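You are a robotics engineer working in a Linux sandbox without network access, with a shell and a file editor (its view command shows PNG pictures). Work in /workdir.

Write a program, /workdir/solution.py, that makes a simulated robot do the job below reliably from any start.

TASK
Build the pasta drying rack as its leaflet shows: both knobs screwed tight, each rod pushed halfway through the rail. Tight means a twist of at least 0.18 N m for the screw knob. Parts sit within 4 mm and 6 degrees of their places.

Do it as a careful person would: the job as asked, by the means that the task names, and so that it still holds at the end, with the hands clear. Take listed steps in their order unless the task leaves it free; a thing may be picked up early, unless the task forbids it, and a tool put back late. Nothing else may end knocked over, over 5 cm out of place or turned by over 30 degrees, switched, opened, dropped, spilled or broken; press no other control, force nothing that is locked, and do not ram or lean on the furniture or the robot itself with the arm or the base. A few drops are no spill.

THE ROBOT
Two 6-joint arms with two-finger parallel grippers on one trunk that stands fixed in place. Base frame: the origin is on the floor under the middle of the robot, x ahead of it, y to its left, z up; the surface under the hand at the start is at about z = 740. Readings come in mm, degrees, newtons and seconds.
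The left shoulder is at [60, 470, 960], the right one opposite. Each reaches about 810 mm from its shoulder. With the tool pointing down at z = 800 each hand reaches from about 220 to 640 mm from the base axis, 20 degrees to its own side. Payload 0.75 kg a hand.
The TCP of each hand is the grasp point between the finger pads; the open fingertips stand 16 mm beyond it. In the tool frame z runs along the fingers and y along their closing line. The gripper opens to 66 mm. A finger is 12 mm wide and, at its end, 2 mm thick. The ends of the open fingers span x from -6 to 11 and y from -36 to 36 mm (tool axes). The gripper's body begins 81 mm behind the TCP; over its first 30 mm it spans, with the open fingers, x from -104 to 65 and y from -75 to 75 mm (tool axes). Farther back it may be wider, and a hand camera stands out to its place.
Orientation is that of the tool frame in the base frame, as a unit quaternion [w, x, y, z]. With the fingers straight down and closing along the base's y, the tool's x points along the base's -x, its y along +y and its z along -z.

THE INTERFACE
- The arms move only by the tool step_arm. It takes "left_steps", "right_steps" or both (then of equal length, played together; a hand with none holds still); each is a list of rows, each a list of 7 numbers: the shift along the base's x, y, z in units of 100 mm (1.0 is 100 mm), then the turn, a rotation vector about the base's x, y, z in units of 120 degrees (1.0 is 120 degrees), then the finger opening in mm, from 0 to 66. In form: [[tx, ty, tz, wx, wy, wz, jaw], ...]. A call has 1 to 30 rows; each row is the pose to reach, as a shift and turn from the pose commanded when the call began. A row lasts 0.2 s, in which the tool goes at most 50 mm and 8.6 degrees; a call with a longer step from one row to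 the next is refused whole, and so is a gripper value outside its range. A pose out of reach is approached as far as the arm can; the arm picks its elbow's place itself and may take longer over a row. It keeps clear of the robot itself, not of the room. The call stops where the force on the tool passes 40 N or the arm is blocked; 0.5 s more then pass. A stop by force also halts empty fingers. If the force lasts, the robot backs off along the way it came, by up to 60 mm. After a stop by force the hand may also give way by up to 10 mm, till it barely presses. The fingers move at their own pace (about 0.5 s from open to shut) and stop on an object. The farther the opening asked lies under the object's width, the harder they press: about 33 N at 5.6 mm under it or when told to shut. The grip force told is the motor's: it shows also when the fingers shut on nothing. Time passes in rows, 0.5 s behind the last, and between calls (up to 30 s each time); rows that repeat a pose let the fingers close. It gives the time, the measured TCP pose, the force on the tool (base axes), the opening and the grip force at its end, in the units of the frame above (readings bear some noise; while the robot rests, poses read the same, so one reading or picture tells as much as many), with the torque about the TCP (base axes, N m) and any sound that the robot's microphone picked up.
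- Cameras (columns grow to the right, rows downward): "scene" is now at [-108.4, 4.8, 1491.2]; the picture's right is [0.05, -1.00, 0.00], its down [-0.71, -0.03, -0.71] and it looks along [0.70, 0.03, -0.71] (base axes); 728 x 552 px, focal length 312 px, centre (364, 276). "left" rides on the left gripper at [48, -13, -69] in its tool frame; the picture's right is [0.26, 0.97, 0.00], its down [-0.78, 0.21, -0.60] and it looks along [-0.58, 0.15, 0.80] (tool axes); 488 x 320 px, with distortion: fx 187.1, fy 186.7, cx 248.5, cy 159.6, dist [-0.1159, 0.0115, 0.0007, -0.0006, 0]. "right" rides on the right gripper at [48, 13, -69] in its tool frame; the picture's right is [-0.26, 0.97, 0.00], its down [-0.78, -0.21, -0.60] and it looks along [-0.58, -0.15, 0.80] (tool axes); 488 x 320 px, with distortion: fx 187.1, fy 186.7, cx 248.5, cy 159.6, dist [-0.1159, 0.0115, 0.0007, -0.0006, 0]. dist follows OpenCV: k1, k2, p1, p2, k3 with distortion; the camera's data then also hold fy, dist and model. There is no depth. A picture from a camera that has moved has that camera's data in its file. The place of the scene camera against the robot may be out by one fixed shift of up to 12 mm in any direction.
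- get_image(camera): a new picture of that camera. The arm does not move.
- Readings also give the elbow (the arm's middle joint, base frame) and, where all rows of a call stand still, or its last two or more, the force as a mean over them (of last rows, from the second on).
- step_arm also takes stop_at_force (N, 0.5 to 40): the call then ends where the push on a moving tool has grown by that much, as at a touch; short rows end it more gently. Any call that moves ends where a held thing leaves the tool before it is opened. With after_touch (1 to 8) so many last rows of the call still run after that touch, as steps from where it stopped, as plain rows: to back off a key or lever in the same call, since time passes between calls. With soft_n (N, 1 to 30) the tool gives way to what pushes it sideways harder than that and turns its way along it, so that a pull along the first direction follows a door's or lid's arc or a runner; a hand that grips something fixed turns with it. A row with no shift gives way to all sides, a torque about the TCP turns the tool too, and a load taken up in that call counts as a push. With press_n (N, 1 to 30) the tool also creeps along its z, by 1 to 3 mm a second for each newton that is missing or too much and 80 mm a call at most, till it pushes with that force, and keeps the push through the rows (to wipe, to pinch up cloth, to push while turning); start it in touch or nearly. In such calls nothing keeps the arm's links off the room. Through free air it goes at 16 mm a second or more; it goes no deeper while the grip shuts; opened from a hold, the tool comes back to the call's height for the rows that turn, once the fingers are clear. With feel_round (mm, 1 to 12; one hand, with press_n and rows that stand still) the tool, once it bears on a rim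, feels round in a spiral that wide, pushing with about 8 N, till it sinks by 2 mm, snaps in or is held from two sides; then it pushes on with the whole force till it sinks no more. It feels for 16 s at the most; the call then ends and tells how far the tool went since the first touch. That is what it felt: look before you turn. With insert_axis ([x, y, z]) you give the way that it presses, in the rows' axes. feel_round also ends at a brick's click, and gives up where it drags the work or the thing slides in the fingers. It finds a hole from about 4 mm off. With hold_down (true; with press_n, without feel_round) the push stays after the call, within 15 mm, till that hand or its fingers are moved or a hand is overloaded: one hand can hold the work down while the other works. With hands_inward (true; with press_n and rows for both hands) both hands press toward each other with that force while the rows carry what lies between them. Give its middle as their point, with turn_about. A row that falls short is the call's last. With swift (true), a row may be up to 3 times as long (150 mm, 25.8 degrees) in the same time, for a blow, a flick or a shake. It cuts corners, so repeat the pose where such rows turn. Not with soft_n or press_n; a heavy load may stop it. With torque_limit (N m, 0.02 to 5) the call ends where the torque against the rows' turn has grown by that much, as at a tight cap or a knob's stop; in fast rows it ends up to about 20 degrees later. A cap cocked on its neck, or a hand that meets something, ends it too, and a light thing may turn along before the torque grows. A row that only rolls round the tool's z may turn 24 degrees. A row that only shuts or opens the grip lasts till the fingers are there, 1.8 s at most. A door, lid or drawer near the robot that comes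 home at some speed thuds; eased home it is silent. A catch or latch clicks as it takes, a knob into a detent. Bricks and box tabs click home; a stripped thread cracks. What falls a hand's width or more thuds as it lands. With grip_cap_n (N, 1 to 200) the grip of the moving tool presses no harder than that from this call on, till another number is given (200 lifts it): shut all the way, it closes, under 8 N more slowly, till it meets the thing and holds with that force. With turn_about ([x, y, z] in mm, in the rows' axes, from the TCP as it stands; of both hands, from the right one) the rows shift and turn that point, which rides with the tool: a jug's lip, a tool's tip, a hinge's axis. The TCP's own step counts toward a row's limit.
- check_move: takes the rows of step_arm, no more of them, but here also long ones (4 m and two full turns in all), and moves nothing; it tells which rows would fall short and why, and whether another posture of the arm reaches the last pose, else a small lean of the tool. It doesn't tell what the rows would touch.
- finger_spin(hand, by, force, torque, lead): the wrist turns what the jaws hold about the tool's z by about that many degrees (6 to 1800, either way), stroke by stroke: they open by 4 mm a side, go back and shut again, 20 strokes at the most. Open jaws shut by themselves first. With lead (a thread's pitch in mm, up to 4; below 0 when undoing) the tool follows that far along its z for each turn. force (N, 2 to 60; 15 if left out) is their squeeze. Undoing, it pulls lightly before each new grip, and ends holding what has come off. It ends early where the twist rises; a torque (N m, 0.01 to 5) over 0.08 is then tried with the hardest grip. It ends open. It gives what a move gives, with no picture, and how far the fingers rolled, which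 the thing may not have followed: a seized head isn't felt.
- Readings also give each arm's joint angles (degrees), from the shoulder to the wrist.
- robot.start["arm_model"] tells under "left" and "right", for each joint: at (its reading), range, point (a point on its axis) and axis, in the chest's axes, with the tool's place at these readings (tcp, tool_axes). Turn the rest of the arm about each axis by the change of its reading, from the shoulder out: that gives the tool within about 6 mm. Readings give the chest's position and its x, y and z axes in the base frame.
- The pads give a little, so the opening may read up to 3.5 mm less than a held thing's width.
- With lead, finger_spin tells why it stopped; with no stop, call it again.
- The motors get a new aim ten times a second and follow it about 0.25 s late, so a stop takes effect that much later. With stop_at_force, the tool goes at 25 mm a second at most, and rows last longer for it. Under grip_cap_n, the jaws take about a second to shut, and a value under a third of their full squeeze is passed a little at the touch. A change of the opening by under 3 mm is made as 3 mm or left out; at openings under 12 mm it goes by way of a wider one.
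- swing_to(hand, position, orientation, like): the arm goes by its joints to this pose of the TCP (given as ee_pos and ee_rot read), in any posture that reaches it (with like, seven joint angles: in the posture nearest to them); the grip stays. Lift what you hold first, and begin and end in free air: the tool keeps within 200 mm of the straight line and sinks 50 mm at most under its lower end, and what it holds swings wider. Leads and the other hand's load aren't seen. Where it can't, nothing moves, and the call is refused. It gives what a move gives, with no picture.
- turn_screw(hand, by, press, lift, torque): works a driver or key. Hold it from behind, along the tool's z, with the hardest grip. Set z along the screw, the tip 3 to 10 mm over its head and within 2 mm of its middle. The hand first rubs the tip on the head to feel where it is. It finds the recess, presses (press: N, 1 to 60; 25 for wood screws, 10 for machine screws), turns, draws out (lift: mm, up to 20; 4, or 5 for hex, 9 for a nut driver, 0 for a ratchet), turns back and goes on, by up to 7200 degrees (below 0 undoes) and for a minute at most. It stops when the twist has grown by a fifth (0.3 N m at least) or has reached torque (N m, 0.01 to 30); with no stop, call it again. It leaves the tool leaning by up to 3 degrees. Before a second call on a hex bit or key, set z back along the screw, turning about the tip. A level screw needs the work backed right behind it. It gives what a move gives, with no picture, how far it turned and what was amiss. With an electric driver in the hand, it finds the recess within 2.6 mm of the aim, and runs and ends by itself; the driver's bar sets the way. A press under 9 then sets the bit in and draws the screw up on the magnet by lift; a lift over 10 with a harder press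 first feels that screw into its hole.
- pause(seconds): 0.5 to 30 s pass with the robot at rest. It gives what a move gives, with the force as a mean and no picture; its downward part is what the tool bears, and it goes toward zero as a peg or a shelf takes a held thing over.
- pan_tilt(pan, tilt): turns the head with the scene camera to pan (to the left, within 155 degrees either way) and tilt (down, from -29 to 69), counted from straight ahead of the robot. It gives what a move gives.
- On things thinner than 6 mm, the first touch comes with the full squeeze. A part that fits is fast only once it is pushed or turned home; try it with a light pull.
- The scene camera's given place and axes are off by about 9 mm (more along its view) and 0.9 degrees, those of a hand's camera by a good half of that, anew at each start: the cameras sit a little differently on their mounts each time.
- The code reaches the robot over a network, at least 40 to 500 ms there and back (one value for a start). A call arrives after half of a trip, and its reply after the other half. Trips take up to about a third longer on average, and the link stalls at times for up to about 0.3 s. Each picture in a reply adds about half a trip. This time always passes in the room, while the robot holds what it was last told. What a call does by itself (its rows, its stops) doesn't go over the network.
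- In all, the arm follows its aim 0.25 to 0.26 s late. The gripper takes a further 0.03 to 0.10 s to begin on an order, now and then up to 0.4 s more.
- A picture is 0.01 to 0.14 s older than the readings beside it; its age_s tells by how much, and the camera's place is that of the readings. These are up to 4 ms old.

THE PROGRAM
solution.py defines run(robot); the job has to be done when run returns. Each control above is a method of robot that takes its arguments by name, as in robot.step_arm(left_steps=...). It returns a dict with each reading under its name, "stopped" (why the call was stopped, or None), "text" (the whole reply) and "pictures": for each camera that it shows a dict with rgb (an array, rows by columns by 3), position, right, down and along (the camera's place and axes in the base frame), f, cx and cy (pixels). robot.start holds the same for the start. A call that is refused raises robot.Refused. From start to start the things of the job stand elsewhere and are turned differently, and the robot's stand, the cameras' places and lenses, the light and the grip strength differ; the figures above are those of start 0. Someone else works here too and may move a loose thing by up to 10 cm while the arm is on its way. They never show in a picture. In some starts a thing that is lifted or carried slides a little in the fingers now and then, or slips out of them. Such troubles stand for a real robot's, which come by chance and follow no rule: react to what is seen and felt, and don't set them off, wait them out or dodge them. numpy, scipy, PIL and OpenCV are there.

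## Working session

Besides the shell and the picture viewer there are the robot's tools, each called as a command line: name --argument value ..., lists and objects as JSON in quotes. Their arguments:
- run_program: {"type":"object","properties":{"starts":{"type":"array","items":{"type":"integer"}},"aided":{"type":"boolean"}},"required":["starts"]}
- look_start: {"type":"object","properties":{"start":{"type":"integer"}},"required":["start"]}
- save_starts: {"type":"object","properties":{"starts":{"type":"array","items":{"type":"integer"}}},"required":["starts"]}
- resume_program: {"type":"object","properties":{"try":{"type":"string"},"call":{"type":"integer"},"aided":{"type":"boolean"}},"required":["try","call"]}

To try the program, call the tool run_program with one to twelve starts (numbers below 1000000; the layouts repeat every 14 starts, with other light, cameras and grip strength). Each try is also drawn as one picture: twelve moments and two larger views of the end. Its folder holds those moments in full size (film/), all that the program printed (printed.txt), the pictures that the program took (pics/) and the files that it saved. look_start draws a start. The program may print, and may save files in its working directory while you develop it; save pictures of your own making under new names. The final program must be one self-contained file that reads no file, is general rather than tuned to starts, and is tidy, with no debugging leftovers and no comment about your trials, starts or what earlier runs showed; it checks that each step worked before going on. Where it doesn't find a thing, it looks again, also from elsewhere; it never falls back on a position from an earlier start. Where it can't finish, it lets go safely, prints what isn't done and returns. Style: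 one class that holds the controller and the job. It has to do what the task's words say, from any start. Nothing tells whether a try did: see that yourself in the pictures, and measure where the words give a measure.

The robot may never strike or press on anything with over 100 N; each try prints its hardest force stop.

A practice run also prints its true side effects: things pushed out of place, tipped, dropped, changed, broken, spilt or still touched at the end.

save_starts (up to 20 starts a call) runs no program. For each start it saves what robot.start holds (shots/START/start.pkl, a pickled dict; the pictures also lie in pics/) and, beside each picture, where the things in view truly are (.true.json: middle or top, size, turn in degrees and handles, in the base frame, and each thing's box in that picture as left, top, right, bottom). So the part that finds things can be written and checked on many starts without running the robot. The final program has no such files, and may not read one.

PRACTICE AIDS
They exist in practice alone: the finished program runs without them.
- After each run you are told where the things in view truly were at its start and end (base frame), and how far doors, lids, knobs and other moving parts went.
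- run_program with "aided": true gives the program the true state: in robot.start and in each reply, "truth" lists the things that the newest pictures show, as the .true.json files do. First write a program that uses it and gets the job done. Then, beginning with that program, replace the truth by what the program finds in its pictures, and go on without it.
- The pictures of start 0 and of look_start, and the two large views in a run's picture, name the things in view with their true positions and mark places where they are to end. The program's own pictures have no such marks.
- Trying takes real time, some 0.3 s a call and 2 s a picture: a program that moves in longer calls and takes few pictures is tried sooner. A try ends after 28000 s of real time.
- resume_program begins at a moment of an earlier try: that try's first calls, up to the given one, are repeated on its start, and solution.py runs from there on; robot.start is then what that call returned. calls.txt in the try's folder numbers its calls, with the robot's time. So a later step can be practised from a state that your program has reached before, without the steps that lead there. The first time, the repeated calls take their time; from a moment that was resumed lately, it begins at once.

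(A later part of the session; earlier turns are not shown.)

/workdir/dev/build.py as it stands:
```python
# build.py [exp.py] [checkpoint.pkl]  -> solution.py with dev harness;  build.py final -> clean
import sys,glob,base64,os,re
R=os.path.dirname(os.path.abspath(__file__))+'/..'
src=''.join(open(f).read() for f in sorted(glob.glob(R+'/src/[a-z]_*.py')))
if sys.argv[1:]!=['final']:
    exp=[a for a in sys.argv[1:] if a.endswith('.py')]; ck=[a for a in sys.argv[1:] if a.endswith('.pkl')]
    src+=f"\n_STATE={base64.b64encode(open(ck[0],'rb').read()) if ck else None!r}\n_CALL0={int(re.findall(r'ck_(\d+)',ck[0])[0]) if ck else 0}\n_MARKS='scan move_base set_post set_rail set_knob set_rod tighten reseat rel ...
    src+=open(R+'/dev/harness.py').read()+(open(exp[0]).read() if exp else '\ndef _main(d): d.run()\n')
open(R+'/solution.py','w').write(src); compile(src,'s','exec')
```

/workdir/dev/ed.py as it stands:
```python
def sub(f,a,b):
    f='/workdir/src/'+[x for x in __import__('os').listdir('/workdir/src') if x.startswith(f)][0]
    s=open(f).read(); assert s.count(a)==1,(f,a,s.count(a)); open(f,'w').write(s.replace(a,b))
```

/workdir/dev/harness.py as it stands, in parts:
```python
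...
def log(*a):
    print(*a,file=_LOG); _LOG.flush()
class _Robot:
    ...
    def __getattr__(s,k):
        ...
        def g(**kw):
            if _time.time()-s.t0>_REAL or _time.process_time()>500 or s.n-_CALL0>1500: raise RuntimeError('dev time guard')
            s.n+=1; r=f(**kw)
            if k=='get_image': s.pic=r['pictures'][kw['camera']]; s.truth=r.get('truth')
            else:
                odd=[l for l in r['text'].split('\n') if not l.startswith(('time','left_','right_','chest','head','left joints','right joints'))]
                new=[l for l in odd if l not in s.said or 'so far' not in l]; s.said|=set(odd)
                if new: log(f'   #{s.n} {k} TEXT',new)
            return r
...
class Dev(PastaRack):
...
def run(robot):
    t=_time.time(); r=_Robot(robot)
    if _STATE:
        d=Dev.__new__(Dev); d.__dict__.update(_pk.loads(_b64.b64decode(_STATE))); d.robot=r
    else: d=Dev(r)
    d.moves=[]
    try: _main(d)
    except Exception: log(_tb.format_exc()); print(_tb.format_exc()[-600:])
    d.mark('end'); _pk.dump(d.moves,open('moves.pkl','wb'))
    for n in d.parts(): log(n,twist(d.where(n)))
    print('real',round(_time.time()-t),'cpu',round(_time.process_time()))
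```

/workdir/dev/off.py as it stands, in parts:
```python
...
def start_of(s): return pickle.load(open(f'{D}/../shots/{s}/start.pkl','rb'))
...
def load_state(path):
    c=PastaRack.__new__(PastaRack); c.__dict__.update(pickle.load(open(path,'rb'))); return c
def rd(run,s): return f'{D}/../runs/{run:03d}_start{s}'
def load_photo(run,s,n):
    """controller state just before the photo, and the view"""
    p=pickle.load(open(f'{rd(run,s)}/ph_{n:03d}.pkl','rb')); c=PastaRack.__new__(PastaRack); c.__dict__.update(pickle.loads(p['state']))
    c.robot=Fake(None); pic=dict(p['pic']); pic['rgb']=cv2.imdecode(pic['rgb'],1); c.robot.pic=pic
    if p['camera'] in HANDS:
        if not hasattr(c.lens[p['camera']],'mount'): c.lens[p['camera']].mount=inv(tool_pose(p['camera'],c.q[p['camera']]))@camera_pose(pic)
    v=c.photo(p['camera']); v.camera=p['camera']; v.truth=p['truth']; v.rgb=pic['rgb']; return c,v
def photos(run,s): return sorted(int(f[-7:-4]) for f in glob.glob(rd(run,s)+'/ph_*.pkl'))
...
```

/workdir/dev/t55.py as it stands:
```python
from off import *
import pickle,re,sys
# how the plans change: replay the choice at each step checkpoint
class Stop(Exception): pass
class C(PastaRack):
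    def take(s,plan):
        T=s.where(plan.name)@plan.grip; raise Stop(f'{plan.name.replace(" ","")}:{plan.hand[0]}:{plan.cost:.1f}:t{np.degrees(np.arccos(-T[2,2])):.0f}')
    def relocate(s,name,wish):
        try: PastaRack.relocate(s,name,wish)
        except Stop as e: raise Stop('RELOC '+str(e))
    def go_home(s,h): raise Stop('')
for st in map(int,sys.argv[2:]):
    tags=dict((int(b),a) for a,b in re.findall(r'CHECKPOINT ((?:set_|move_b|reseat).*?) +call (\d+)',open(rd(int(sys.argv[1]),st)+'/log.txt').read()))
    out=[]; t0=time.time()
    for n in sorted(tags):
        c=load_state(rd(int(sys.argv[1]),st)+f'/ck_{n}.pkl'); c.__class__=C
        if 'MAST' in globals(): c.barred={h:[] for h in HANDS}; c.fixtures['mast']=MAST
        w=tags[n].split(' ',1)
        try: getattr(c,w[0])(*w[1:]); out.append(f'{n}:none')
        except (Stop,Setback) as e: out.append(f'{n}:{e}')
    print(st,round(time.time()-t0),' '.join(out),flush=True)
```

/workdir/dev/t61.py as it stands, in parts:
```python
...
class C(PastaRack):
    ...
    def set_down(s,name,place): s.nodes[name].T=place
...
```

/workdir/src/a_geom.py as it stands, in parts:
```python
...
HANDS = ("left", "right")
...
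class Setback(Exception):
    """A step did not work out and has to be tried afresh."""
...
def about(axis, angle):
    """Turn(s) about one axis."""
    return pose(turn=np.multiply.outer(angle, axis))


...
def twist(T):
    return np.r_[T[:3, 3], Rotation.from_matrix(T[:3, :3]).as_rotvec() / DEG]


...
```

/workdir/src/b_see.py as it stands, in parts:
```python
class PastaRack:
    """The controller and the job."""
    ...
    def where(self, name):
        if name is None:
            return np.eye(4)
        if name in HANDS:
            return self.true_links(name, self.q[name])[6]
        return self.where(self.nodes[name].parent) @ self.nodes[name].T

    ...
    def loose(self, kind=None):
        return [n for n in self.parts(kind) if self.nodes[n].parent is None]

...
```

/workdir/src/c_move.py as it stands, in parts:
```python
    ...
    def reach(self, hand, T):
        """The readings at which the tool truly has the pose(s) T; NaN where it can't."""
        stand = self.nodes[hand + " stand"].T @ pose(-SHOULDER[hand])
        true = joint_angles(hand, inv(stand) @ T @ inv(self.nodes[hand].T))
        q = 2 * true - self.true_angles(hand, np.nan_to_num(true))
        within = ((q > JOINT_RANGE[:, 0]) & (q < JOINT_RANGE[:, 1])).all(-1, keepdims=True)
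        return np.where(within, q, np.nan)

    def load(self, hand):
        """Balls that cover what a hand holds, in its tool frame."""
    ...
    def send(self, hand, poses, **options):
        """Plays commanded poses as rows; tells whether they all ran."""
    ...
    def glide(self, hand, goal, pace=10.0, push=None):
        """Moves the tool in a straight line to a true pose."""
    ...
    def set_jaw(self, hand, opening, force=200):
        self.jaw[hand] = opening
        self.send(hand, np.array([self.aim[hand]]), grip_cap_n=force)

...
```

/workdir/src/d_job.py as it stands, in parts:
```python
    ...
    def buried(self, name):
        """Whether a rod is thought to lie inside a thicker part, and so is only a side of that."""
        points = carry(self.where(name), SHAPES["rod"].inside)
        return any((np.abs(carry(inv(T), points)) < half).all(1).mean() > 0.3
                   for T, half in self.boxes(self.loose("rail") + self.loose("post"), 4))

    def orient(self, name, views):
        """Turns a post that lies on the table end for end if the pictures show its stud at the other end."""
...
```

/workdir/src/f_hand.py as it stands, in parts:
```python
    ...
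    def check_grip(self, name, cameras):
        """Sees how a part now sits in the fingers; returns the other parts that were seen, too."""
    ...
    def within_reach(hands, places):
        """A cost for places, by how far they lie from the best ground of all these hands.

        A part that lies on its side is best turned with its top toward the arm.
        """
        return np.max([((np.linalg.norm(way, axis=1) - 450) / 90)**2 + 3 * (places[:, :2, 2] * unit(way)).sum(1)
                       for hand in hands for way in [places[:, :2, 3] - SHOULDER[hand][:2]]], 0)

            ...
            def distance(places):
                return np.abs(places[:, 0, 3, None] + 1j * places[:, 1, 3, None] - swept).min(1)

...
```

```bash
cd /workdir/dev; cat > p2.py <<'E'
from ed import sub
sub('f','''        """Moves a part to a free spot of the table; wish gives a cost for each place."""''',
'''        """Moves a part to a free spot of the table, if a hand can; wish gives a cost for each place."""''')
sub('f','''                return self.set_down(name, places[plan.place])
        raise Setback(f"the {name} is out of reach")
''','''                self.set_down(name, places[plan.place])
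                return True
        return False

    def bring_near(self, kind, hands, wish=lambda places: 0):
        """Moves a loose part of a kind to where these hands have it within good reach."""
        if not any(self.relocate(name, lambda places: self.within_reach(hands, places) + wish(places))
                   for name in self.rng.permutation(self.loose(kind)).tolist()):
            raise Setback(f"no {kind} is within reach")
''')
sub('f','''            return self.relocate(name, lambda places: np.minimum(*(self.within_reach([h], places) for h in HANDS))
                                 + np.maximum(140 - distance(places), 0) / 10)
''','''            if self.relocate(name, lambda places: np.minimum(*(self.within_reach([h], places) for h in HANDS))
                             + np.maximum(140 - distance(places), 0) / 10):
                return
''')
sub('g','''            name = min(self.loose("post"), key=lambda n: self.within_reach(["right"], self.where(n)[None])[0])
            return self.relocate(name, lambda places: self.within_reach(["right"], places))
''','''            return self.bring_near("post", ["right"])
''')
sub('g','''self.relocate("rail 1", lambda places: self.within_reach(["right"], places))''','''self.bring_near("rail", ["right"])''')
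sub('g','''self.relocate(self.loose("knob")[0], lambda places: self.within_reach(HANDS, places))''','''self.bring_near("knob", HANDS)''')
sub('g','''self.relocate(self.loose("rod")[0], lambda places: self.within_reach(["left"], places) + 4 * places[:, 1, 0]**2)''','''self.bring_near("rod", ["left"], lambda places: 4 * places[:, 1, 0]**2)''')
sub('f','''                   for name in self.rng.permutation(self.loose(kind)).tolist()):''','''                   for name in sorted(self.loose(kind), key=lambda n: self.within_reach(hands, self.where(n)[None])[0])):''')
sub('z','''            except (Setback, self.robot.Refused) as trouble:
                log("SETBACK", trouble)
''','''            except Exception as trouble:
                log("SETBACK", trouble, "" if isinstance(trouble, (Setback, self.robot.Refused)) else _tb.format_exc())
''')
sub('z','''            except (Setback, self.robot.Refused) as trouble:
''','''            except Exception as trouble:
''')
E
python3 p2.py; sed -i "s/raise RuntimeError('dev time guard')/raise KeyboardInterrupt('dev time guard')/; s/    except Exception: log(_tb/    except BaseException: log(_tb/" harness.py
cat > e11.py <<'E'

def _main(d):
    r=np.random.default_rng(int(abs(d.reply['left_ee_pos'][0]*1000+d.reply['right_ee_pos'][1]*10)))
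    todo={'rod':int(r.integers(1,4)), str(r.choice(['knob','knob','post','rail'])):1}; tilt=r.random()<0.6
    log('FORCED',todo,tilt)
    def fetch(s,plan):
        PastaRack.fetch(s,plan); kind=plan.name.split()[0]; todo[kind]=todo.get(kind,0)-1
        if todo[kind]==0:
            if kind=='knob' and tilt: s.glide(plan.hand,s.where(plan.hand)@about(Y,25 if s.where(plan.hand)[2,0]>-.1 else -25))
            log('FORCED DROP',plan.name,twist(s.where(plan.name))); s.set_jaw(plan.hand,s.opening[plan.hand]+8); s.send(plan.hand,np.array([s.aim[plan.hand]]*3)); s.set_jaw(plan.hand,0); s.check_grip(plan.name,[plan.hand])
    Dev.fetch=fetch
    d.run()
E
cd ..; python3 dev/build.py dev/e11.py; cd dev; python3 t55.py 23 102 | cut -c1-600; python3 - <<'E'
from off import *
c=load_state(rd(23,111)+'/ck_145.pkl'); c.barred={h:[] for h in HANDS}
V=[]
for n in photos(23,111):
    if 121<n<=145:
        _,v=load_photo(23,111,n); v.T=pickle.load(open(f'{rd(23,111)}/fit_{n:03d}.pkl','rb'))[0]; V.append(v)
for k in range(2):
    c.orient('post 1',V); print(c.where('post 1')[:3,2:].T, c.where('post 1')[:3,0])
c=load_state(rd(23,103)+'/ck_38.pkl'); print([n for n in c.loose('rod') if c.buried(n)])
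c=load_state(rd(23,107)+'/ck_40.pkl'); print([n for n in c.loose('rod') if c.buried(n)])
print('text' in start_of(0), start_of(0)['stopped'])
E
cd ..
```

```text
102 3 40:base1:l:2.6:t0 53:base1:l:4.5:t30 67:base1:r:0.0:t0 81:post1:r:0.2:t40 113:RELOC post2:r:10.1:t70 131:post2:r:1.0:t0 166:rail1:r:0.0:t10 222:knob2:r:0.0:t0 308:knob1:r:1.8:t45
[[   0.78    0.62   -0.  ]
 [ 526.66 -238.08  753.05]] [-0. -0. -1.]
[[   0.78    0.62   -0.  ]
 [ 526.66 -238.08  753.05]] [-0. -0. -1.]
['rod 7']
['rod 7']
True None
```

run_program --starts '[112,113,114,115,116,117,118,119,120,121,122,123]'

```text
start 112: the program ran to its end; ended at 1288 s after 864 calls; force stops 1, the hardest at 48 N; side effects: none; picture: runs/024_start112/film.png
truly, at the start (base frame, mm): slate base middle [381.0, 98.0, 760.0], turned 124.0 degrees; square post middle [473.0, -149.0, 832.0], turned -120.0 degrees; square post middle [626.0, -43.0, 832.0], turned -69.0 degrees; drilled rail middle [549.0, -213.0, 752.0], turned -179.0 degrees; drying rod middle [476.0, 519.0, 758.0], turned -80.0 degrees; drying rod middle [481.0, 489.0, 758.0], turned -80.0 degrees; drying rod middle [487.0, 460.0, 758.0], turned -80.0 degrees; drying rod middle [492.0, 430.0, 758.0], turned -80.0 degrees; drying rod middle [497.0, 401.0, 758.0], turned -80.0 degrees; drying rod middle [502.0, 371.0, 758.0], turned -80.0 degrees; drying rod middle [508.0, 342.0, 758.0], turned -80.0 degrees; screw knob middle [580.0, -296.0, 754.0], turned -12.0 degrees; screw knob middle [588.0, 80.0, 754.0], turned 60.0 degrees; rod rest middle [492.0, 432.0, 749.0], turned -80.0 degrees; icing nozzle middle [445.0, -360.0, 760.0], turned -90.0 degrees; pasta rack leaflet middle [776.0, 273.0, 873.0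], turned -90.0 degrees
truly, at the end (base frame, mm): slate base middle [354.0, 18.0, 760.0], turned 83.0 degrees; square post middle [369.0, 147.0, 850.0], turned 82.0 degrees; square post middle [339.0, -111.0, 850.0], turned -98.0 degrees; drilled rail middle [354.0, 19.0, 920.0], turned -97.0 degrees; drying rod middle [366.0, 113.0, 919.0], turned -97.0 degrees; drying rod middle [360.0, 82.0, 919.0], turned -97.0 degrees; drying rod middle [358.0, 51.0, 919.0], turned -97.0 degrees; drying rod middle [355.0, 18.0, 919.0], turned -97.0 degrees; drying rod middle [351.0, -14.0, 919.0], turned -96.0 degrees; drying rod middle [347.0, -45.0, 919.0], turned -97.0 degrees; drying rod middle [342.0, -76.0, 919.0], turned -97.0 degrees; screw knob middle [339.0, -111.0, 946.0], turned -11.0 degrees; screw knob middle [369.0, 147.0, 946.0], turned 26.0 degrees; icing nozzle middle [457.0, -415.0, 760.0], turned -90.0 degrees; icing nozzle middle [445.0, -470.0, 760.0], turned -90.0 degrees; icing nozzle middle [445.0, -360.0, 760.0], turned -90.0 degrees
Setback: the post 2 can't be brought to its place in this grip
Setback: the post 2 is not where it was
Setback: the rod 3 has slipped out
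The rack is built.
real 1951 cpu 168

start 113: the program ran to its end; ended at 1814 s after 1087 calls; force stops 2, the hardest at 44 N; side effects: none; picture: runs/024_start113/film.png
truly, at the start (base frame, mm): slate base middle [463.0, 87.0, 760.0], turned 156.0 degrees; square post middle [703.0, -42.0, 832.0], turned -110.0 degrees; square post middle [541.0, -119.0, 832.0], turned -89.0 degrees; drilled rail middle [637.0, -246.0, 752.0], turned 178.0 degrees; drying rod middle [461.0, 451.0, 758.0], turned -126.0 degrees; drying rod middle [443.0, 427.0, 758.0], turned -126.0 degrees; drying rod middle [426.0, 403.0, 758.0], turned -126.0 degrees; drying rod middle [408.0, 378.0, 758.0], turned -126.0 degrees; drying rod middle [391.0, 354.0, 758.0], turned -126.0 degrees; drying rod middle [373.0, 330.0, 758.0], turned -126.0 degrees; drying rod middle [356.0, 305.0, 758.0], turned -126.0 degrees; screw knob middle [365.0, -157.0, 754.0], turned 149.0 degrees; screw knob middle [483.0, -141.0, 754.0], turned 166.0 degrees; rod rest middle [409.0, 379.0, 749.0], turned -126.0 degrees; icing nozzle middle [445.0, -360.0, 760.0], turned -90.0 degrees; icing nozzle middle [457.0, -415.0, 760.0], turned -90.0 degrees
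truly, at the end (base frame, mm): slate base middle [374.0, 55.0, 760.0], turned 82.0 degrees; square post middle [392.0, 184.0, 850.0], turned -99.0 degrees; square post middle [356.0, -74.0, 850.0], turned -99.0 degrees; drilled rail middle [373.0, 54.0, 920.0], turned -98.0 degrees; drying rod middle [387.0, 149.0, 919.0], turned -98.0 degrees; drying rod middle [370.0, 22.0, 919.0], turned -98.0 degrees; drying rod middle [378.0, 86.0, 919.0], turned -97.0 degrees; drying rod middle [382.0, 118.0, 919.0], turned -97.0 degrees; drying rod middle [364.0, -9.0, 919.0], turned -98.0 degrees; drying rod middle [372.0, 54.0, 919.0], turned -98.0 degrees; drying rod middle [362.0, -41.0, 919.0], turned -98.0 degrees; screw knob middle [392.0, 184.0, 946.0], turned 60.0 degrees; screw knob middle [356.0, -74.0, 946.0], turned 154.0 degrees; icing nozzle middle [457.0, -415.0, 760.0], turned -90.0 degrees; icing nozzle middle [445.0, -470.0, 760.0], turned -90.0 degrees; icing nozzle middle [445.0, -360.0, 760.0], turned -90.0 degrees
Setback: the post 2 has shifted in the fingers
Setback: the knob 1 is not where it was
Setback: the rod 1 has slipped out
The rack is built.
real 2807 cpu 297

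start 114: the program ran to its end; ended at 1369 s after 883 calls; force stops 0; side effects: none; picture: runs/024_start114/film.png
truly, at the start (base frame, mm): slate base middle [473.0, -69.0, 760.0], turned 176.0 degrees; square post middle [579.0, -178.0, 832.0], turned -87.0 degrees; square post middle [698.0, -142.0, 832.0], turned -91.0 degrees; drilled rail middle [671.0, -256.0, 752.0], turned -4.0 degrees; drying rod middle [383.0, 453.0, 758.0], turned -71.0 degrees; drying rod middle [393.0, 425.0, 758.0], turned -71.0 degrees; drying rod middle [402.0, 397.0, 758.0], turned -71.0 degrees; drying rod middle [412.0, 368.0, 758.0], turned -71.0 degrees; drying rod middle [421.0, 340.0, 758.0], turned -71.0 degrees; drying rod middle [431.0, 311.0, 758.0], turned -71.0 degrees; drying rod middle [441.0, 283.0, 758.0], turned -71.0 degrees; screw knob middle [424.0, 46.0, 754.0], turned 103.0 degrees; screw knob middle [324.0, -195.0, 754.0], turned -35.0 degrees; rod rest middle [411.0, 370.0, 749.0], turned -71.0 degrees; icing nozzle middle [445.0, -410.0, 760.0], turned -90.0 degrees
truly, at the end (base frame, mm): slate base middle [346.0, 8.0, 760.0], turned 87.0 degrees; square post middle [353.0, 137.0, 850.0], turned -94.0 degrees; square post middle [340.0, -122.0, 850.0], turned -95.0 degrees; drilled rail middle [347.0, 8.0, 920.0], turned 87.0 degrees; drying rod middle [352.0, 104.0, 919.0], turned -93.0 degrees; drying rod middle [352.0, 72.0, 919.0], turned -93.0 degrees; drying rod middle [349.0, 40.0, 919.0], turned -92.0 degrees; drying rod middle [348.0, 8.0, 919.0], turned -93.0 degrees; drying rod middle [346.0, -24.0, 919.0], turned -93.0 degrees; drying rod middle [343.0, -56.0, 919.0], turned 87.0 degrees; drying rod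 middle [341.0, -87.0, 919.0], turned 87.0 degrees; screw knob middle [353.0, 137.0, 946.0], turned -174.0 degrees; screw knob middle [340.0, -122.0, 946.0], turned -180.0 degrees; icing nozzle middle [445.0, -410.0, 760.0], turned -90.0 degrees; icing nozzle middle [457.0, -465.0, 760.0], turned -90.0 degrees; icing nozzle middle [445.0, -520.0, 760.0], turned -90.0 degrees
Setback: the post 1 has shifted in the fingers
Setback: the post 1 is not where it was
Setback: the rod 2 has slipped out
The rack is built.
real 2049 cpu 160

start 115: the program ran to its end; ended at 1368 s after 887 calls; force stops 0; side effects: none; picture: runs/024_start115/film.png
truly, at the start (base frame, mm): slate base middle [562.0, 112.0, 760.0], turned -3.0 degrees; square post middle [575.0, -182.0, 832.0], turned -95.0 degrees; square post middle [673.0, -115.0, 832.0], turned -114.0 degrees; drilled rail middle [666.0, -366.0, 752.0], turned -29.0 degrees; drying rod middle [520.0, 418.0, 758.0], turned -54.0 degrees; drying rod middle [538.0, 394.0, 758.0], turned -54.0 degrees; drying rod middle [556.0, 370.0, 758.0], turned -54.0 degrees; drying rod middle [574.0, 346.0, 758.0], turned -54.0 degrees; drying rod middle [591.0, 322.0, 758.0], turned -54.0 degrees; drying rod middle [609.0, 298.0, 758.0], turned -54.0 degrees; drying rod middle [627.0, 274.0, 758.0], turned -54.0 degrees; screw knob middle [440.0, -116.0, 754.0], turned -142.0 degrees; screw knob middle [386.0, -11.0, 754.0], turned 37.0 degrees; rod rest middle [573.0, 347.0, 749.0], turned -54.0 degrees
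truly, at the end (base frame, mm): slate base middle [349.0, 18.0, 760.0], turned 73.0 degrees; square post middle [386.0, 142.0, 850.0], turned -108.0 degrees; square post middle [312.0, -107.0, 850.0], turned 162.0 degrees; drilled rail middle [349.0, 18.0, 920.0], turned 74.0 degrees; drying rod middle [377.0, 109.0, 919.0], turned 73.0 degrees; drying rod middle [367.0, 78.0, 919.0], turned -106.0 degrees; drying rod middle [358.0, 48.0, 919.0], turned 74.0 degrees; drying rod middle [347.0, 17.0, 919.0], turned -106.0 degrees; drying rod middle [340.0, -13.0, 919.0], turned -107.0 degrees; drying rod middle [332.0, -45.0, 919.0], turned -105.0 degrees; drying rod middle [322.0, -75.0, 919.0], turned -107.0 degrees; screw knob middle [386.0, 142.0, 946.0], turned 140.0 degrees; screw knob middle [312.0, -107.0, 946.0], turned 97.0 degrees; icing nozzle middle [495.0, -460.0, 760.0], turned -90.0 degrees
Setback: the rail 1 has slipped out
Setback: the rod 1 has slipped out
The rack is built.
real 2014 cpu 140

start 116: the program ran to its end; ended at 1526 s after 915 calls; force stops 0; side effects: none; picture: runs/024_start116/film.png
truly, at the start (base frame, mm): slate base middle [429.0, 209.0, 760.0], turned 179.0 degrees; square post middle [554.0, -115.0, 832.0], turned -128.0 degrees; square post middle [723.0, -77.0, 832.0], turned -102.0 degrees; drilled rail middle [644.0, -297.0, 752.0], turned -164.0 degrees; drying rod middle [480.0, 490.0, 758.0], turned -87.0 degrees; drying rod middle [481.0, 460.0, 758.0], turned -87.0 degrees; drying rod middle [483.0, 430.0, 758.0], turned -87.0 degrees; drying rod middle [485.0, 400.0, 758.0], turned -87.0 degrees; drying rod middle [487.0, 370.0, 758.0], turned -87.0 degrees; drying rod middle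 [488.0, 340.0, 758.0], turned -87.0 degrees; drying rod middle [490.0, 310.0, 758.0], turned -87.0 degrees; screw knob middle [333.0, -202.0, 754.0], turned -53.0 degrees; screw knob middle [616.0, -168.0, 754.0], turned -70.0 degrees; rod rest middle [485.0, 402.0, 749.0], turned -87.0 degrees; icing nozzle middle [445.0, -360.0, 760.0], turned -90.0 degrees; icing nozzle middle [457.0, -415.0, 760.0], turned -90.0 degrees
truly, at the end (base frame, mm): slate base middle [363.0, 34.0, 760.0], turned -100.0 degrees; square post middle [340.0, -94.0, 850.0], turned -101.0 degrees; square post middle [386.0, 162.0, 850.0], turned 79.0 degrees; drilled rail middle [363.0, 35.0, 920.0], turned -100.0 degrees; drying rod middle [381.0, 129.0, 919.0], turned -100.0 degrees; drying rod middle [373.0, 97.0, 919.0], turned -100.0 degrees; drying rod middle [369.0, 66.0, 919.0], turned -100.0 degrees; drying rod middle [363.0, 35.0, 919.0], turned -99.0 degrees; drying rod middle [356.0, 3.0, 919.0], turned -100.0 degrees; drying rod middle [352.0, -28.0, 919.0], turned -100.0 degrees; drying rod middle [346.0, -60.0, 919.0], turned -100.0 degrees; screw knob middle [340.0, -94.0, 946.0], turned 127.0 degrees; screw knob middle [386.0, 162.0, 946.0], turned -124.0 degrees; icing nozzle middle [457.0, -415.0, 760.0], turned -90.0 degrees; icing nozzle middle [445.0, -470.0, 760.0], turned -90.0 degrees; icing nozzle middle [445.0, -360.0, 760.0], turned -90.0 degrees
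Setback: the rail 1 has slipped out
Setback: the rod 1 has slipped out
The rack is built.
real 2186 cpu 162

start 117: the program ran to its end; ended at 2443 s after 983 calls; force stops 0; side effects: none; picture: runs/024_start117/film.png
truly, at the start (base frame, mm): slate base middle [554.0, -66.0, 760.0], turned -16.0 degrees; square post middle [641.0, -197.0, 832.0], turned -88.0 degrees; square post middle [711.0, -238.0, 832.0], turned -82.0 degrees; drilled rail middle [585.0, -329.0, 752.0], turned -174.0 degrees; drying rod middle [469.0, 290.0, 758.0], turned -72.0 degrees; drying rod middle [478.0, 261.0, 758.0], turned -72.0 degrees; drying rod middle [488.0, 233.0, 758.0], turned -72.0 degrees; drying rod middle [497.0, 204.0, 758.0], turned -72.0 degrees; drying rod middle [507.0, 176.0, 758.0], turned -72.0 degrees; drying rod middle [516.0, 147.0, 758.0], turned -72.0 degrees; drying rod middle [526.0, 119.0, 758.0], turned -72.0 degrees; screw knob middle [484.0, -210.0, 754.0], turned -160.0 degrees; screw knob middle [588.0, -233.0, 754.0], turned -52.0 degrees; rod rest middle [497.0, 206.0, 749.0], turned -72.0 degrees
truly, at the end (base frame, mm): slate base middle [310.0, 22.0, 760.0], turned -89.0 degrees; square post middle [309.0, 152.0, 851.0], turned 1.0 degrees; square post middle [311.0, -108.0, 850.0], turned -91.0 degrees; drilled rail middle [310.0, 22.0, 920.0], turned -89.0 degrees; drying rod middle [469.0, 290.0, 758.0], turned -72.0 degrees; drying rod middle [478.0, 261.0, 758.0], turned -72.0 degrees; drying rod middle [488.0, 233.0, 758.0], turned -72.0 degrees; drying rod middle [497.0, 204.0, 758.0], turned -72.0 degrees; drying rod middle [507.0, 176.0, 758.0], turned -72.0 degrees; drying rod middle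 [516.0, 147.0, 758.0], turned -72.0 degrees; drying rod middle [526.0, 119.0, 758.0], turned -72.0 degrees; screw knob middle [726.0, -163.0, 754.0], turned 42.0 degrees; screw knob middle [311.0, -108.0, 946.0], turned -150.0 degrees; icing nozzle middle [495.0, -460.0, 760.0], turned -90.0 degrees
Setback: the knob 1 has slipped out
Setback: the knob 1 is not where it was
Setback: the knob 1 is not where it was
Setback: the knob 2 did not stay in its place
Setback: no knob is within reach
Setback: no knob is within reach
Setback: no knob is within reach
Setback: no knob is within reach
Setback: no knob is within reach
Setback: no knob is within reach
and, np.array(rows + [last])):
           ~~~~~~~~~^^^^^^^^^^^^^^^^^^^^^^^^^^^^^^^
  File "solution.py", line 909, in send
    self.read(self.robot.step_arm(**{hand + "_steps": rows.tolist()}, **options))
              ~~~~~~~~~~~~~~~~~~~^^^^^^^^^^^^^^^^^^^^^^^^^^^^^^^^^^^^^^^^^^^^^^^
  File "solution.py", line 1904, in g
    if _time.time()-s.t0>_REAL or _time.process_time()>500 or s.n-_CALL0>1500: raise KeyboardInterrupt('dev time guard')
                                                                               ^^^^^^^^^^^^^^^^^^^^^^^^^^^^^^^^^^^^^^^^^
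KeyboardInterrupt: dev time guard

real 3314 cpu 516

start 118: the program ran to its end; ended at 1634 s after 956 calls; force stops 0; side effects: none; picture: runs/024_start118/film.png
truly, at the start (base frame, mm): slate base middle [455.0, 109.0, 760.0], turned -87.0 degrees; square post middle [559.0, -82.0, 832.0], turned -119.0 degrees; square post middle [729.0, -121.0, 832.0], turned -108.0 degrees; drilled rail middle [626.0, -276.0, 752.0], turned 27.0 degrees; drying rod middle [547.0, 533.0, 758.0], turned -105.0 degrees; drying rod middle [539.0, 504.0, 758.0], turned -105.0 degrees; drying rod middle [532.0, 475.0, 758.0], turned -105.0 degrees; drying rod middle [524.0, 446.0, 758.0], turned -105.0 degrees; drying rod middle [516.0, 417.0, 758.0], turned -105.0 degrees; drying rod middle [508.0, 388.0, 758.0], turned -105.0 degrees; drying rod middle [500.0, 359.0, 758.0], turned -105.0 degrees; screw knob middle [561.0, 189.0, 754.0], turned 20.0 degrees; screw knob middle [616.0, 121.0, 754.0], turned 145.0 degrees; rod rest middle [524.0, 447.0, 749.0], turned -105.0 degrees; icing nozzle middle [445.0, -360.0, 760.0], turned -90.0 degrees; icing nozzle middle [457.0, -415.0, 760.0], turned -90.0 degrees
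truly, at the end (base frame, mm): slate base middle [354.0, 24.0, 760.0], turned -99.0 degrees; square post middle [375.0, 153.0, 850.0], turned -100.0 degrees; square post middle [334.0, -104.0, 850.0], turned 79.0 degrees; drilled rail middle [355.0, 24.0, 920.0], turned 81.0 degrees; drying rod middle [370.0, 119.0, 919.0], turned -99.0 degrees; drying rod middle [366.0, 87.0, 919.0], turned -99.0 degrees; drying rod middle [359.0, 55.0, 919.0], turned -99.0 degrees; drying rod middle [355.0, 24.0, 919.0], turned -98.0 degrees; drying rod middle [350.0, -8.0, 919.0], turned -99.0 degrees; drying rod middle [344.0, -40.0, 919.0], turned -99.0 degrees; drying rod middle [340.0, -71.0, 919.0], turned -99.0 degrees; screw knob middle [334.0, -104.0, 946.0], turned -67.0 degrees; screw knob middle [375.0, 153.0, 946.0], turned 84.0 degrees; icing nozzle middle [457.0, -415.0, 760.0], turned -90.0 degrees; icing nozzle middle [445.0, -470.0, 760.0], turned -90.0 degrees; icing nozzle middle [445.0, -360.0, 760.0], turned -90.0 degrees
Setback: the knob 1 has slipped out
Setback: the rod 3 has slipped out
The rack is built.
real 2369 cpu 192

start 119: the program ran to its end; ended at 1432 s after 856 calls; force stops 0; side effects: none; picture: runs/024_start119/film.png
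truly, at the start (base frame, mm): slate base middle [374.0, 171.0, 760.0], turned -93.0 degrees; square post middle [483.0, -61.0, 832.0], turned -120.0 degrees; square post middle [713.0, 99.0, 832.0], turned -83.0 degrees; drilled rail middle [447.0, -162.0, 752.0], turned -11.0 degrees; drying rod middle [476.0, 555.0, 758.0], turned -87.0 degrees; drying rod middle [478.0, 525.0, 758.0], turned -87.0 degrees; drying rod middle [479.0, 495.0, 758.0], turned -87.0 degrees; drying rod middle [480.0, 465.0, 758.0], turned -87.0 degrees; drying rod middle [482.0, 435.0, 758.0], turned -87.0 degrees; drying rod middle [483.0, 405.0, 758.0], turned -87.0 degrees; drying rod middle [484.0, 375.0, 758.0], turned -87.0 degrees; screw knob middle [500.0, 34.0, 754.0], turned -113.0 degrees; screw knob middle [507.0, 263.0, 754.0], turned 32.0 degrees; rod rest middle [480.0, 467.0, 749.0], turned -87.0 degrees; icing nozzle middle [445.0, -260.0, 760.0], turned -90.0 degrees
truly, at the end (base frame, mm): slate base middle [361.0, 64.0, 760.0], turned -92.0 degrees; square post middle [366.0, 194.0, 850.0], turned 177.0 degrees; square post middle [357.0, -66.0, 850.0], turned -94.0 degrees; drilled rail middle [362.0, 65.0, 920.0], turned -92.0 degrees; drying rod middle [364.0, 160.0, 919.0], turned -92.0 degrees; drying rod middle [363.0, 128.0, 919.0], turned -91.0 degrees; drying rod middle [364.0, 96.0, 919.0], turned -92.0 degrees; drying rod middle [361.0, 64.0, 919.0], turned -92.0 degrees; drying rod middle [361.0, 32.0, 919.0], turned -92.0 degrees; drying rod middle [360.0, 0.0, 919.0], turned -92.0 degrees; drying rod middle [358.0, -31.0, 919.0], turned -91.0 degrees; screw knob middle [357.0, -66.0, 946.0], turned -172.0 degrees; screw knob middle [366.0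, 194.0, 946.0], turned -64.0 degrees; icing nozzle middle [457.0, -425.0, 760.0], turned -90.0 degrees; icing nozzle middle [445.0, -370.0, 760.0], turned -90.0 degrees; icing nozzle middle [457.0, -315.0, 760.0], turned -90.0 degrees
Setback: the knob 2 has slipped out
Setback: the rod 2 has slipped out
The rack is built.
real 2082 cpu 142

start 120: the program ran to its end; ended at 1371 s after 858 calls; force stops 0; side effects: none; picture: runs/024_start120/film.png
truly, at the start (base frame, mm): slate base middle [608.0, 33.0, 760.0], turned -60.0 degrees; square post middle [527.0, -194.0, 832.0], turned -123.0 degrees; square post middle [662.0, -240.0, 832.0], turned -123.0 degrees; drilled rail middle [553.0, -326.0, 752.0], turned 6.0 degrees; drying rod middle [525.0, 429.0, 758.0], turned -126.0 degrees; drying rod middle [508.0, 405.0, 758.0], turned -126.0 degrees; drying rod middle [490.0, 381.0, 758.0], turned -126.0 degrees; drying rod middle [472.0, 357.0, 758.0], turned -126.0 degrees; drying rod middle [454.0, 333.0, 758.0], turned -126.0 degrees; drying rod middle [437.0, 308.0, 758.0], turned -126.0 degrees; drying rod middle [419.0, 284.0, 758.0], turned -126.0 degrees; screw knob middle [404.0, -95.0, 754.0], turned -109.0 degrees; screw knob middle [392.0, -1.0, 754.0], turned 119.0 degrees; rod rest middle [473.0, 358.0, 749.0], turned -126.0 degrees
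truly, at the end (base frame, mm): slate base middle [362.0, 28.0, 760.0], turned -99.0 degrees; square post middle [341.0, -101.0, 850.0], turned -10.0 degrees; square post middle [382.0, 156.0, 850.0], turned -101.0 degrees; drilled rail middle [362.0, 28.0, 920.0], turned 81.0 degrees; drying rod middle [378.0, 122.0, 919.0], turned -99.0 degrees; drying rod middle [373.0, 90.0, 919.0], turned -99.0 degrees; drying rod middle [368.0, 59.0, 919.0], turned -99.0 degrees; drying rod middle [362.0, 27.0, 919.0], turned -99.0 degrees; drying rod middle [357.0, -4.0, 919.0], turned -99.0 degrees; drying rod middle [353.0, -36.0, 919.0], turned -99.0 degrees; drying rod middle [347.0, -68.0, 919.0], turned -99.0 degrees; screw knob middle [382.0, 156.0, 946.0], turned 12.0 degrees; screw knob middle [341.0, -101.0, 946.0], turned -152.0 degrees; icing nozzle middle [495.0, -410.0, 760.0], turned -90.0 degrees; icing nozzle middle [507.0, -465.0, 760.0], turned -90.0 degrees
Setback: the knob 1 has slipped out
Setback: the rod 3 has slipped out
The rack is built.
real 2024 cpu 156

start 121: the program ran to its end; ended at 1283 s after 772 calls; force stops 0; side effects: none; picture: runs/024_start121/film.png
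truly, at the start (base frame, mm): slate base middle [449.0, 97.0, 760.0], turned 97.0 degrees; square post middle [642.0, -37.0, 832.0], turned -100.0 degrees; square post middle [701.0, -69.0, 832.0], turned -90.0 degrees; drilled rail middle [521.0, -214.0, 752.0], turned -1.0 degrees; drying rod middle [509.0, 488.0, 758.0], turned -92.0 degrees; drying rod middle [508.0, 458.0, 758.0], turned -92.0 degrees; drying rod middle [507.0, 428.0, 758.0], turned -92.0 degrees; drying rod middle [505.0, 398.0, 758.0], turned -92.0 degrees; drying rod middle [504.0, 368.0, 758.0], turned -92.0 degrees; drying rod middle [503.0, 338.0, 758.0], turned -92.0 degrees; drying rod middle [502.0, 308.0, 758.0], turned -92.0 degrees; screw knob middle [518.0, -335.0, 754.0], turned 143.0 degrees; screw knob middle [617.0, -114.0, 754.0], turned 43.0 degrees; rod rest middle [505.0, 399.0, 749.0], turned -92.0 degrees; icing nozzle middle [445.0, -360.0, 760.0], turned -90.0 degrees; pasta rack leaflet middle [795.0, 325.0, 873.0], turned -88.0 degrees
truly, at the end (base frame, mm): slate base middle [359.0, 21.0, 760.0], turned 79.0 degrees; square post middle [384.0, 149.0, 850.0], turned -12.0 degrees; square post middle [334.0, -107.0, 850.0], turned 78.0 degrees; drilled rail middle [359.0, 21.0, 920.0], turned 79.0 degrees; drying rod middle [379.0, 114.0, 919.0], turned -101.0 degrees; drying rod middle [372.0, 83.0, 919.0], turned -101.0 degrees; drying rod middle [364.0, 52.0, 919.0], turned -100.0 degrees; drying rod middle [359.0, 20.0, 919.0], turned -100.0 degrees; drying rod middle [353.0, -11.0, 919.0], turned -101.0 degrees; drying rod middle [346.0, -43.0, 919.0], turned -101.0 degrees; drying rod middle [340.0, -74.0, 919.0], turned -101.0 degrees; screw knob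 middle [334.0, -107.0, 946.0], turned 125.0 degrees; screw knob middle [384.0, 149.0, 946.0], turned -2.0 degrees; icing nozzle middle [457.0, -415.0, 760.0], turned -90.0 degrees; icing nozzle middle [445.0, -470.0, 760.0], turned -90.0 degrees; icing nozzle middle [445.0, -360.0, 760.0], turned -90.0 degrees
Setback: the post 1 has slipped out
Setback: the rod 2 has slipped out
The rack is built.
real 1832 cpu 128

start 122: the program ran to its end; ended at 1392 s after 876 calls; force stops 0; side effects: none; picture: runs/024_start122/film.png
truly, at the start (base frame, mm): slate base middle [553.0, 3.0, 760.0], turned 180.0 degrees; square post middle [449.0, -108.0, 832.0], turned -113.0 degrees; square post middle [710.0, -131.0, 832.0], turned -124.0 degrees; drilled rail middle [587.0, -253.0, 752.0], turned 176.0 degrees; drying rod middle [415.0, 514.0, 758.0], turned -78.0 degrees; drying rod middle [422.0, 485.0, 758.0], turned -78.0 degrees; drying rod middle [428.0, 456.0, 758.0], turned -78.0 degrees; drying rod middle [434.0, 426.0, 758.0], turned -78.0 degrees; drying rod middle [440.0, 397.0, 758.0], turned -78.0 degrees; drying rod middle [446.0, 368.0, 758.0], turned -78.0 degrees; drying rod middle [453.0, 338.0, 758.0], turned -78.0 degrees; screw knob middle [298.0, -79.0, 754.0], turned -176.0 degrees; screw knob middle [569.0, 145.0, 754.0], turned -148.0 degrees; rod rest middle [434.0, 428.0, 749.0], turned -78.0 degrees; icing nozzle middle [445.0, -360.0, 760.0], turned -90.0 degrees; pasta rack leaflet middle [788.0, 349.0, 873.0], turned -96.0 degrees
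truly, at the end (base frame, mm): slate base middle [360.0, 37.0, 760.0], turned 86.0 degrees; square post middle [370.0, 167.0, 850.0], turned -6.0 degrees; square post middle [350.0, -93.0, 850.0], turned 174.0 degrees; drilled rail middle [361.0, 38.0, 920.0], turned -94.0 degrees; drying rod middle [370.0, 133.0, 919.0], turned -95.0 degrees; drying rod middle [368.0, 101.0, 919.0], turned -94.0 degrees; drying rod middle [363.0, 69.0, 919.0], turned -93.0 degrees; drying rod middle [360.0, 37.0, 919.0], turned -94.0 degrees; drying rod middle [359.0, 6.0, 919.0], turned -94.0 degrees; drying rod middle [357.0, -27.0, 919.0], turned -94.0 degrees; drying rod middle [355.0, -59.0, 919.0], turned -95.0 degrees; screw knob middle [350.0, -93.0, 946.0], turned 175.0 degrees; screw knob middle [370.0, 167.0, 946.0], turned 177.0 degrees; icing nozzle middle [457.0, -415.0, 760.0], turned -90.0 degrees; icing nozzle middle [445.0, -470.0, 760.0], turned -90.0 degrees; icing nozzle middle [445.0, -360.0, 760.0], turned -90.0 degrees
Setback: the rail 1 has slipped out
Setback: the rod 1 has slipped out
The rack is built.
real 2014 cpu 146

start 123: the program ran to its end; ended at 1298 s after 916 calls; force stops 0; side effects: press nozzle0 tipped; press nozzle0 was pushed out of place; picture: runs/024_start123/film.png
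truly, at the start (base frame, mm): slate base middle [474.0, 68.0, 760.0], turned 121.0 degrees; square post middle [547.0, -131.0, 832.0], turned -87.0 degrees; square post middle [653.0, -128.0, 832.0], turned -62.0 degrees; drilled rail middle [493.0, -279.0, 752.0], turned -5.0 degrees; drying rod middle [473.0, 473.0, 758.0], turned -65.0 degrees; drying rod middle [486.0, 445.0, 758.0], turned -65.0 degrees; drying rod middle [499.0, 418.0, 758.0], turned -65.0 degrees; drying rod middle [511.0, 391.0, 758.0], turned -65.0 degrees; drying rod middle [524.0, 364.0, 758.0], turned -65.0 degrees; drying rod middle [536.0, 336.0, 758.0], turned -65.0 degrees; drying rod middle [549.0, 309.0, 758.0], turned -65.0 degrees; screw knob middle [431.0, -163.0, 754.0], turned 126.0 degrees; screw knob middle [626.0, -186.0, 754.0], turned 5.0 degrees; rod rest middle [510.0, 392.0, 749.0], turned -65.0 degrees; icing nozzle middle [445.0, -360.0, 760.0], turned -90.0 degrees; icing nozzle middle [457.0, -415.0, 760.0], turned -90.0 degrees
truly, at the end (base frame, mm): slate base middle [366.0, 35.0, 760.0], turned 78.0 degrees; square post middle [339.0, -92.0, 850.0], turned 167.0 degrees; square post middle [394.0, 162.0, 850.0], turned -14.0 degrees; drilled rail middle [367.0, 35.0, 920.0], turned 78.0 degrees; drying rod middle [387.0, 128.0, 919.0], turned -102.0 degrees; drying rod middle [380.0, 97.0, 919.0], turned -102.0 degrees; drying rod middle [373.0, 66.0, 919.0], turned -102.0 degrees; drying rod middle [368.0, 35.0, 919.0], turned 78.0 degrees; drying rod middle [361.0, 3.0, 919.0], turned -102.0 degrees; drying rod middle [353.0, -28.0, 919.0], turned -102.0 degrees; drying rod middle [348.0, -59.0, 919.0], turned 78.0 degrees; screw knob middle [339.0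, -92.0, 946.0], turned 173.0 degrees; screw knob middle [394.0, 162.0, 946.0], turned 50.0 degrees; icing nozzle middle [457.0, -417.0, 760.0], turned -91.0 degrees; icing nozzle middle [445.0, -470.0, 760.0], turned -90.0 degrees; icing nozzle middle [467.0, -398.0, 749.0], turned 147.0 degrees
Setback: the post 1 has shifted in the fingers
Setback: the post 1 is not where it was
Setback: the rail 1 is not where it was
Setback: the rod 1 has slipped out
The rack is built.
real 2014 cpu 166
```

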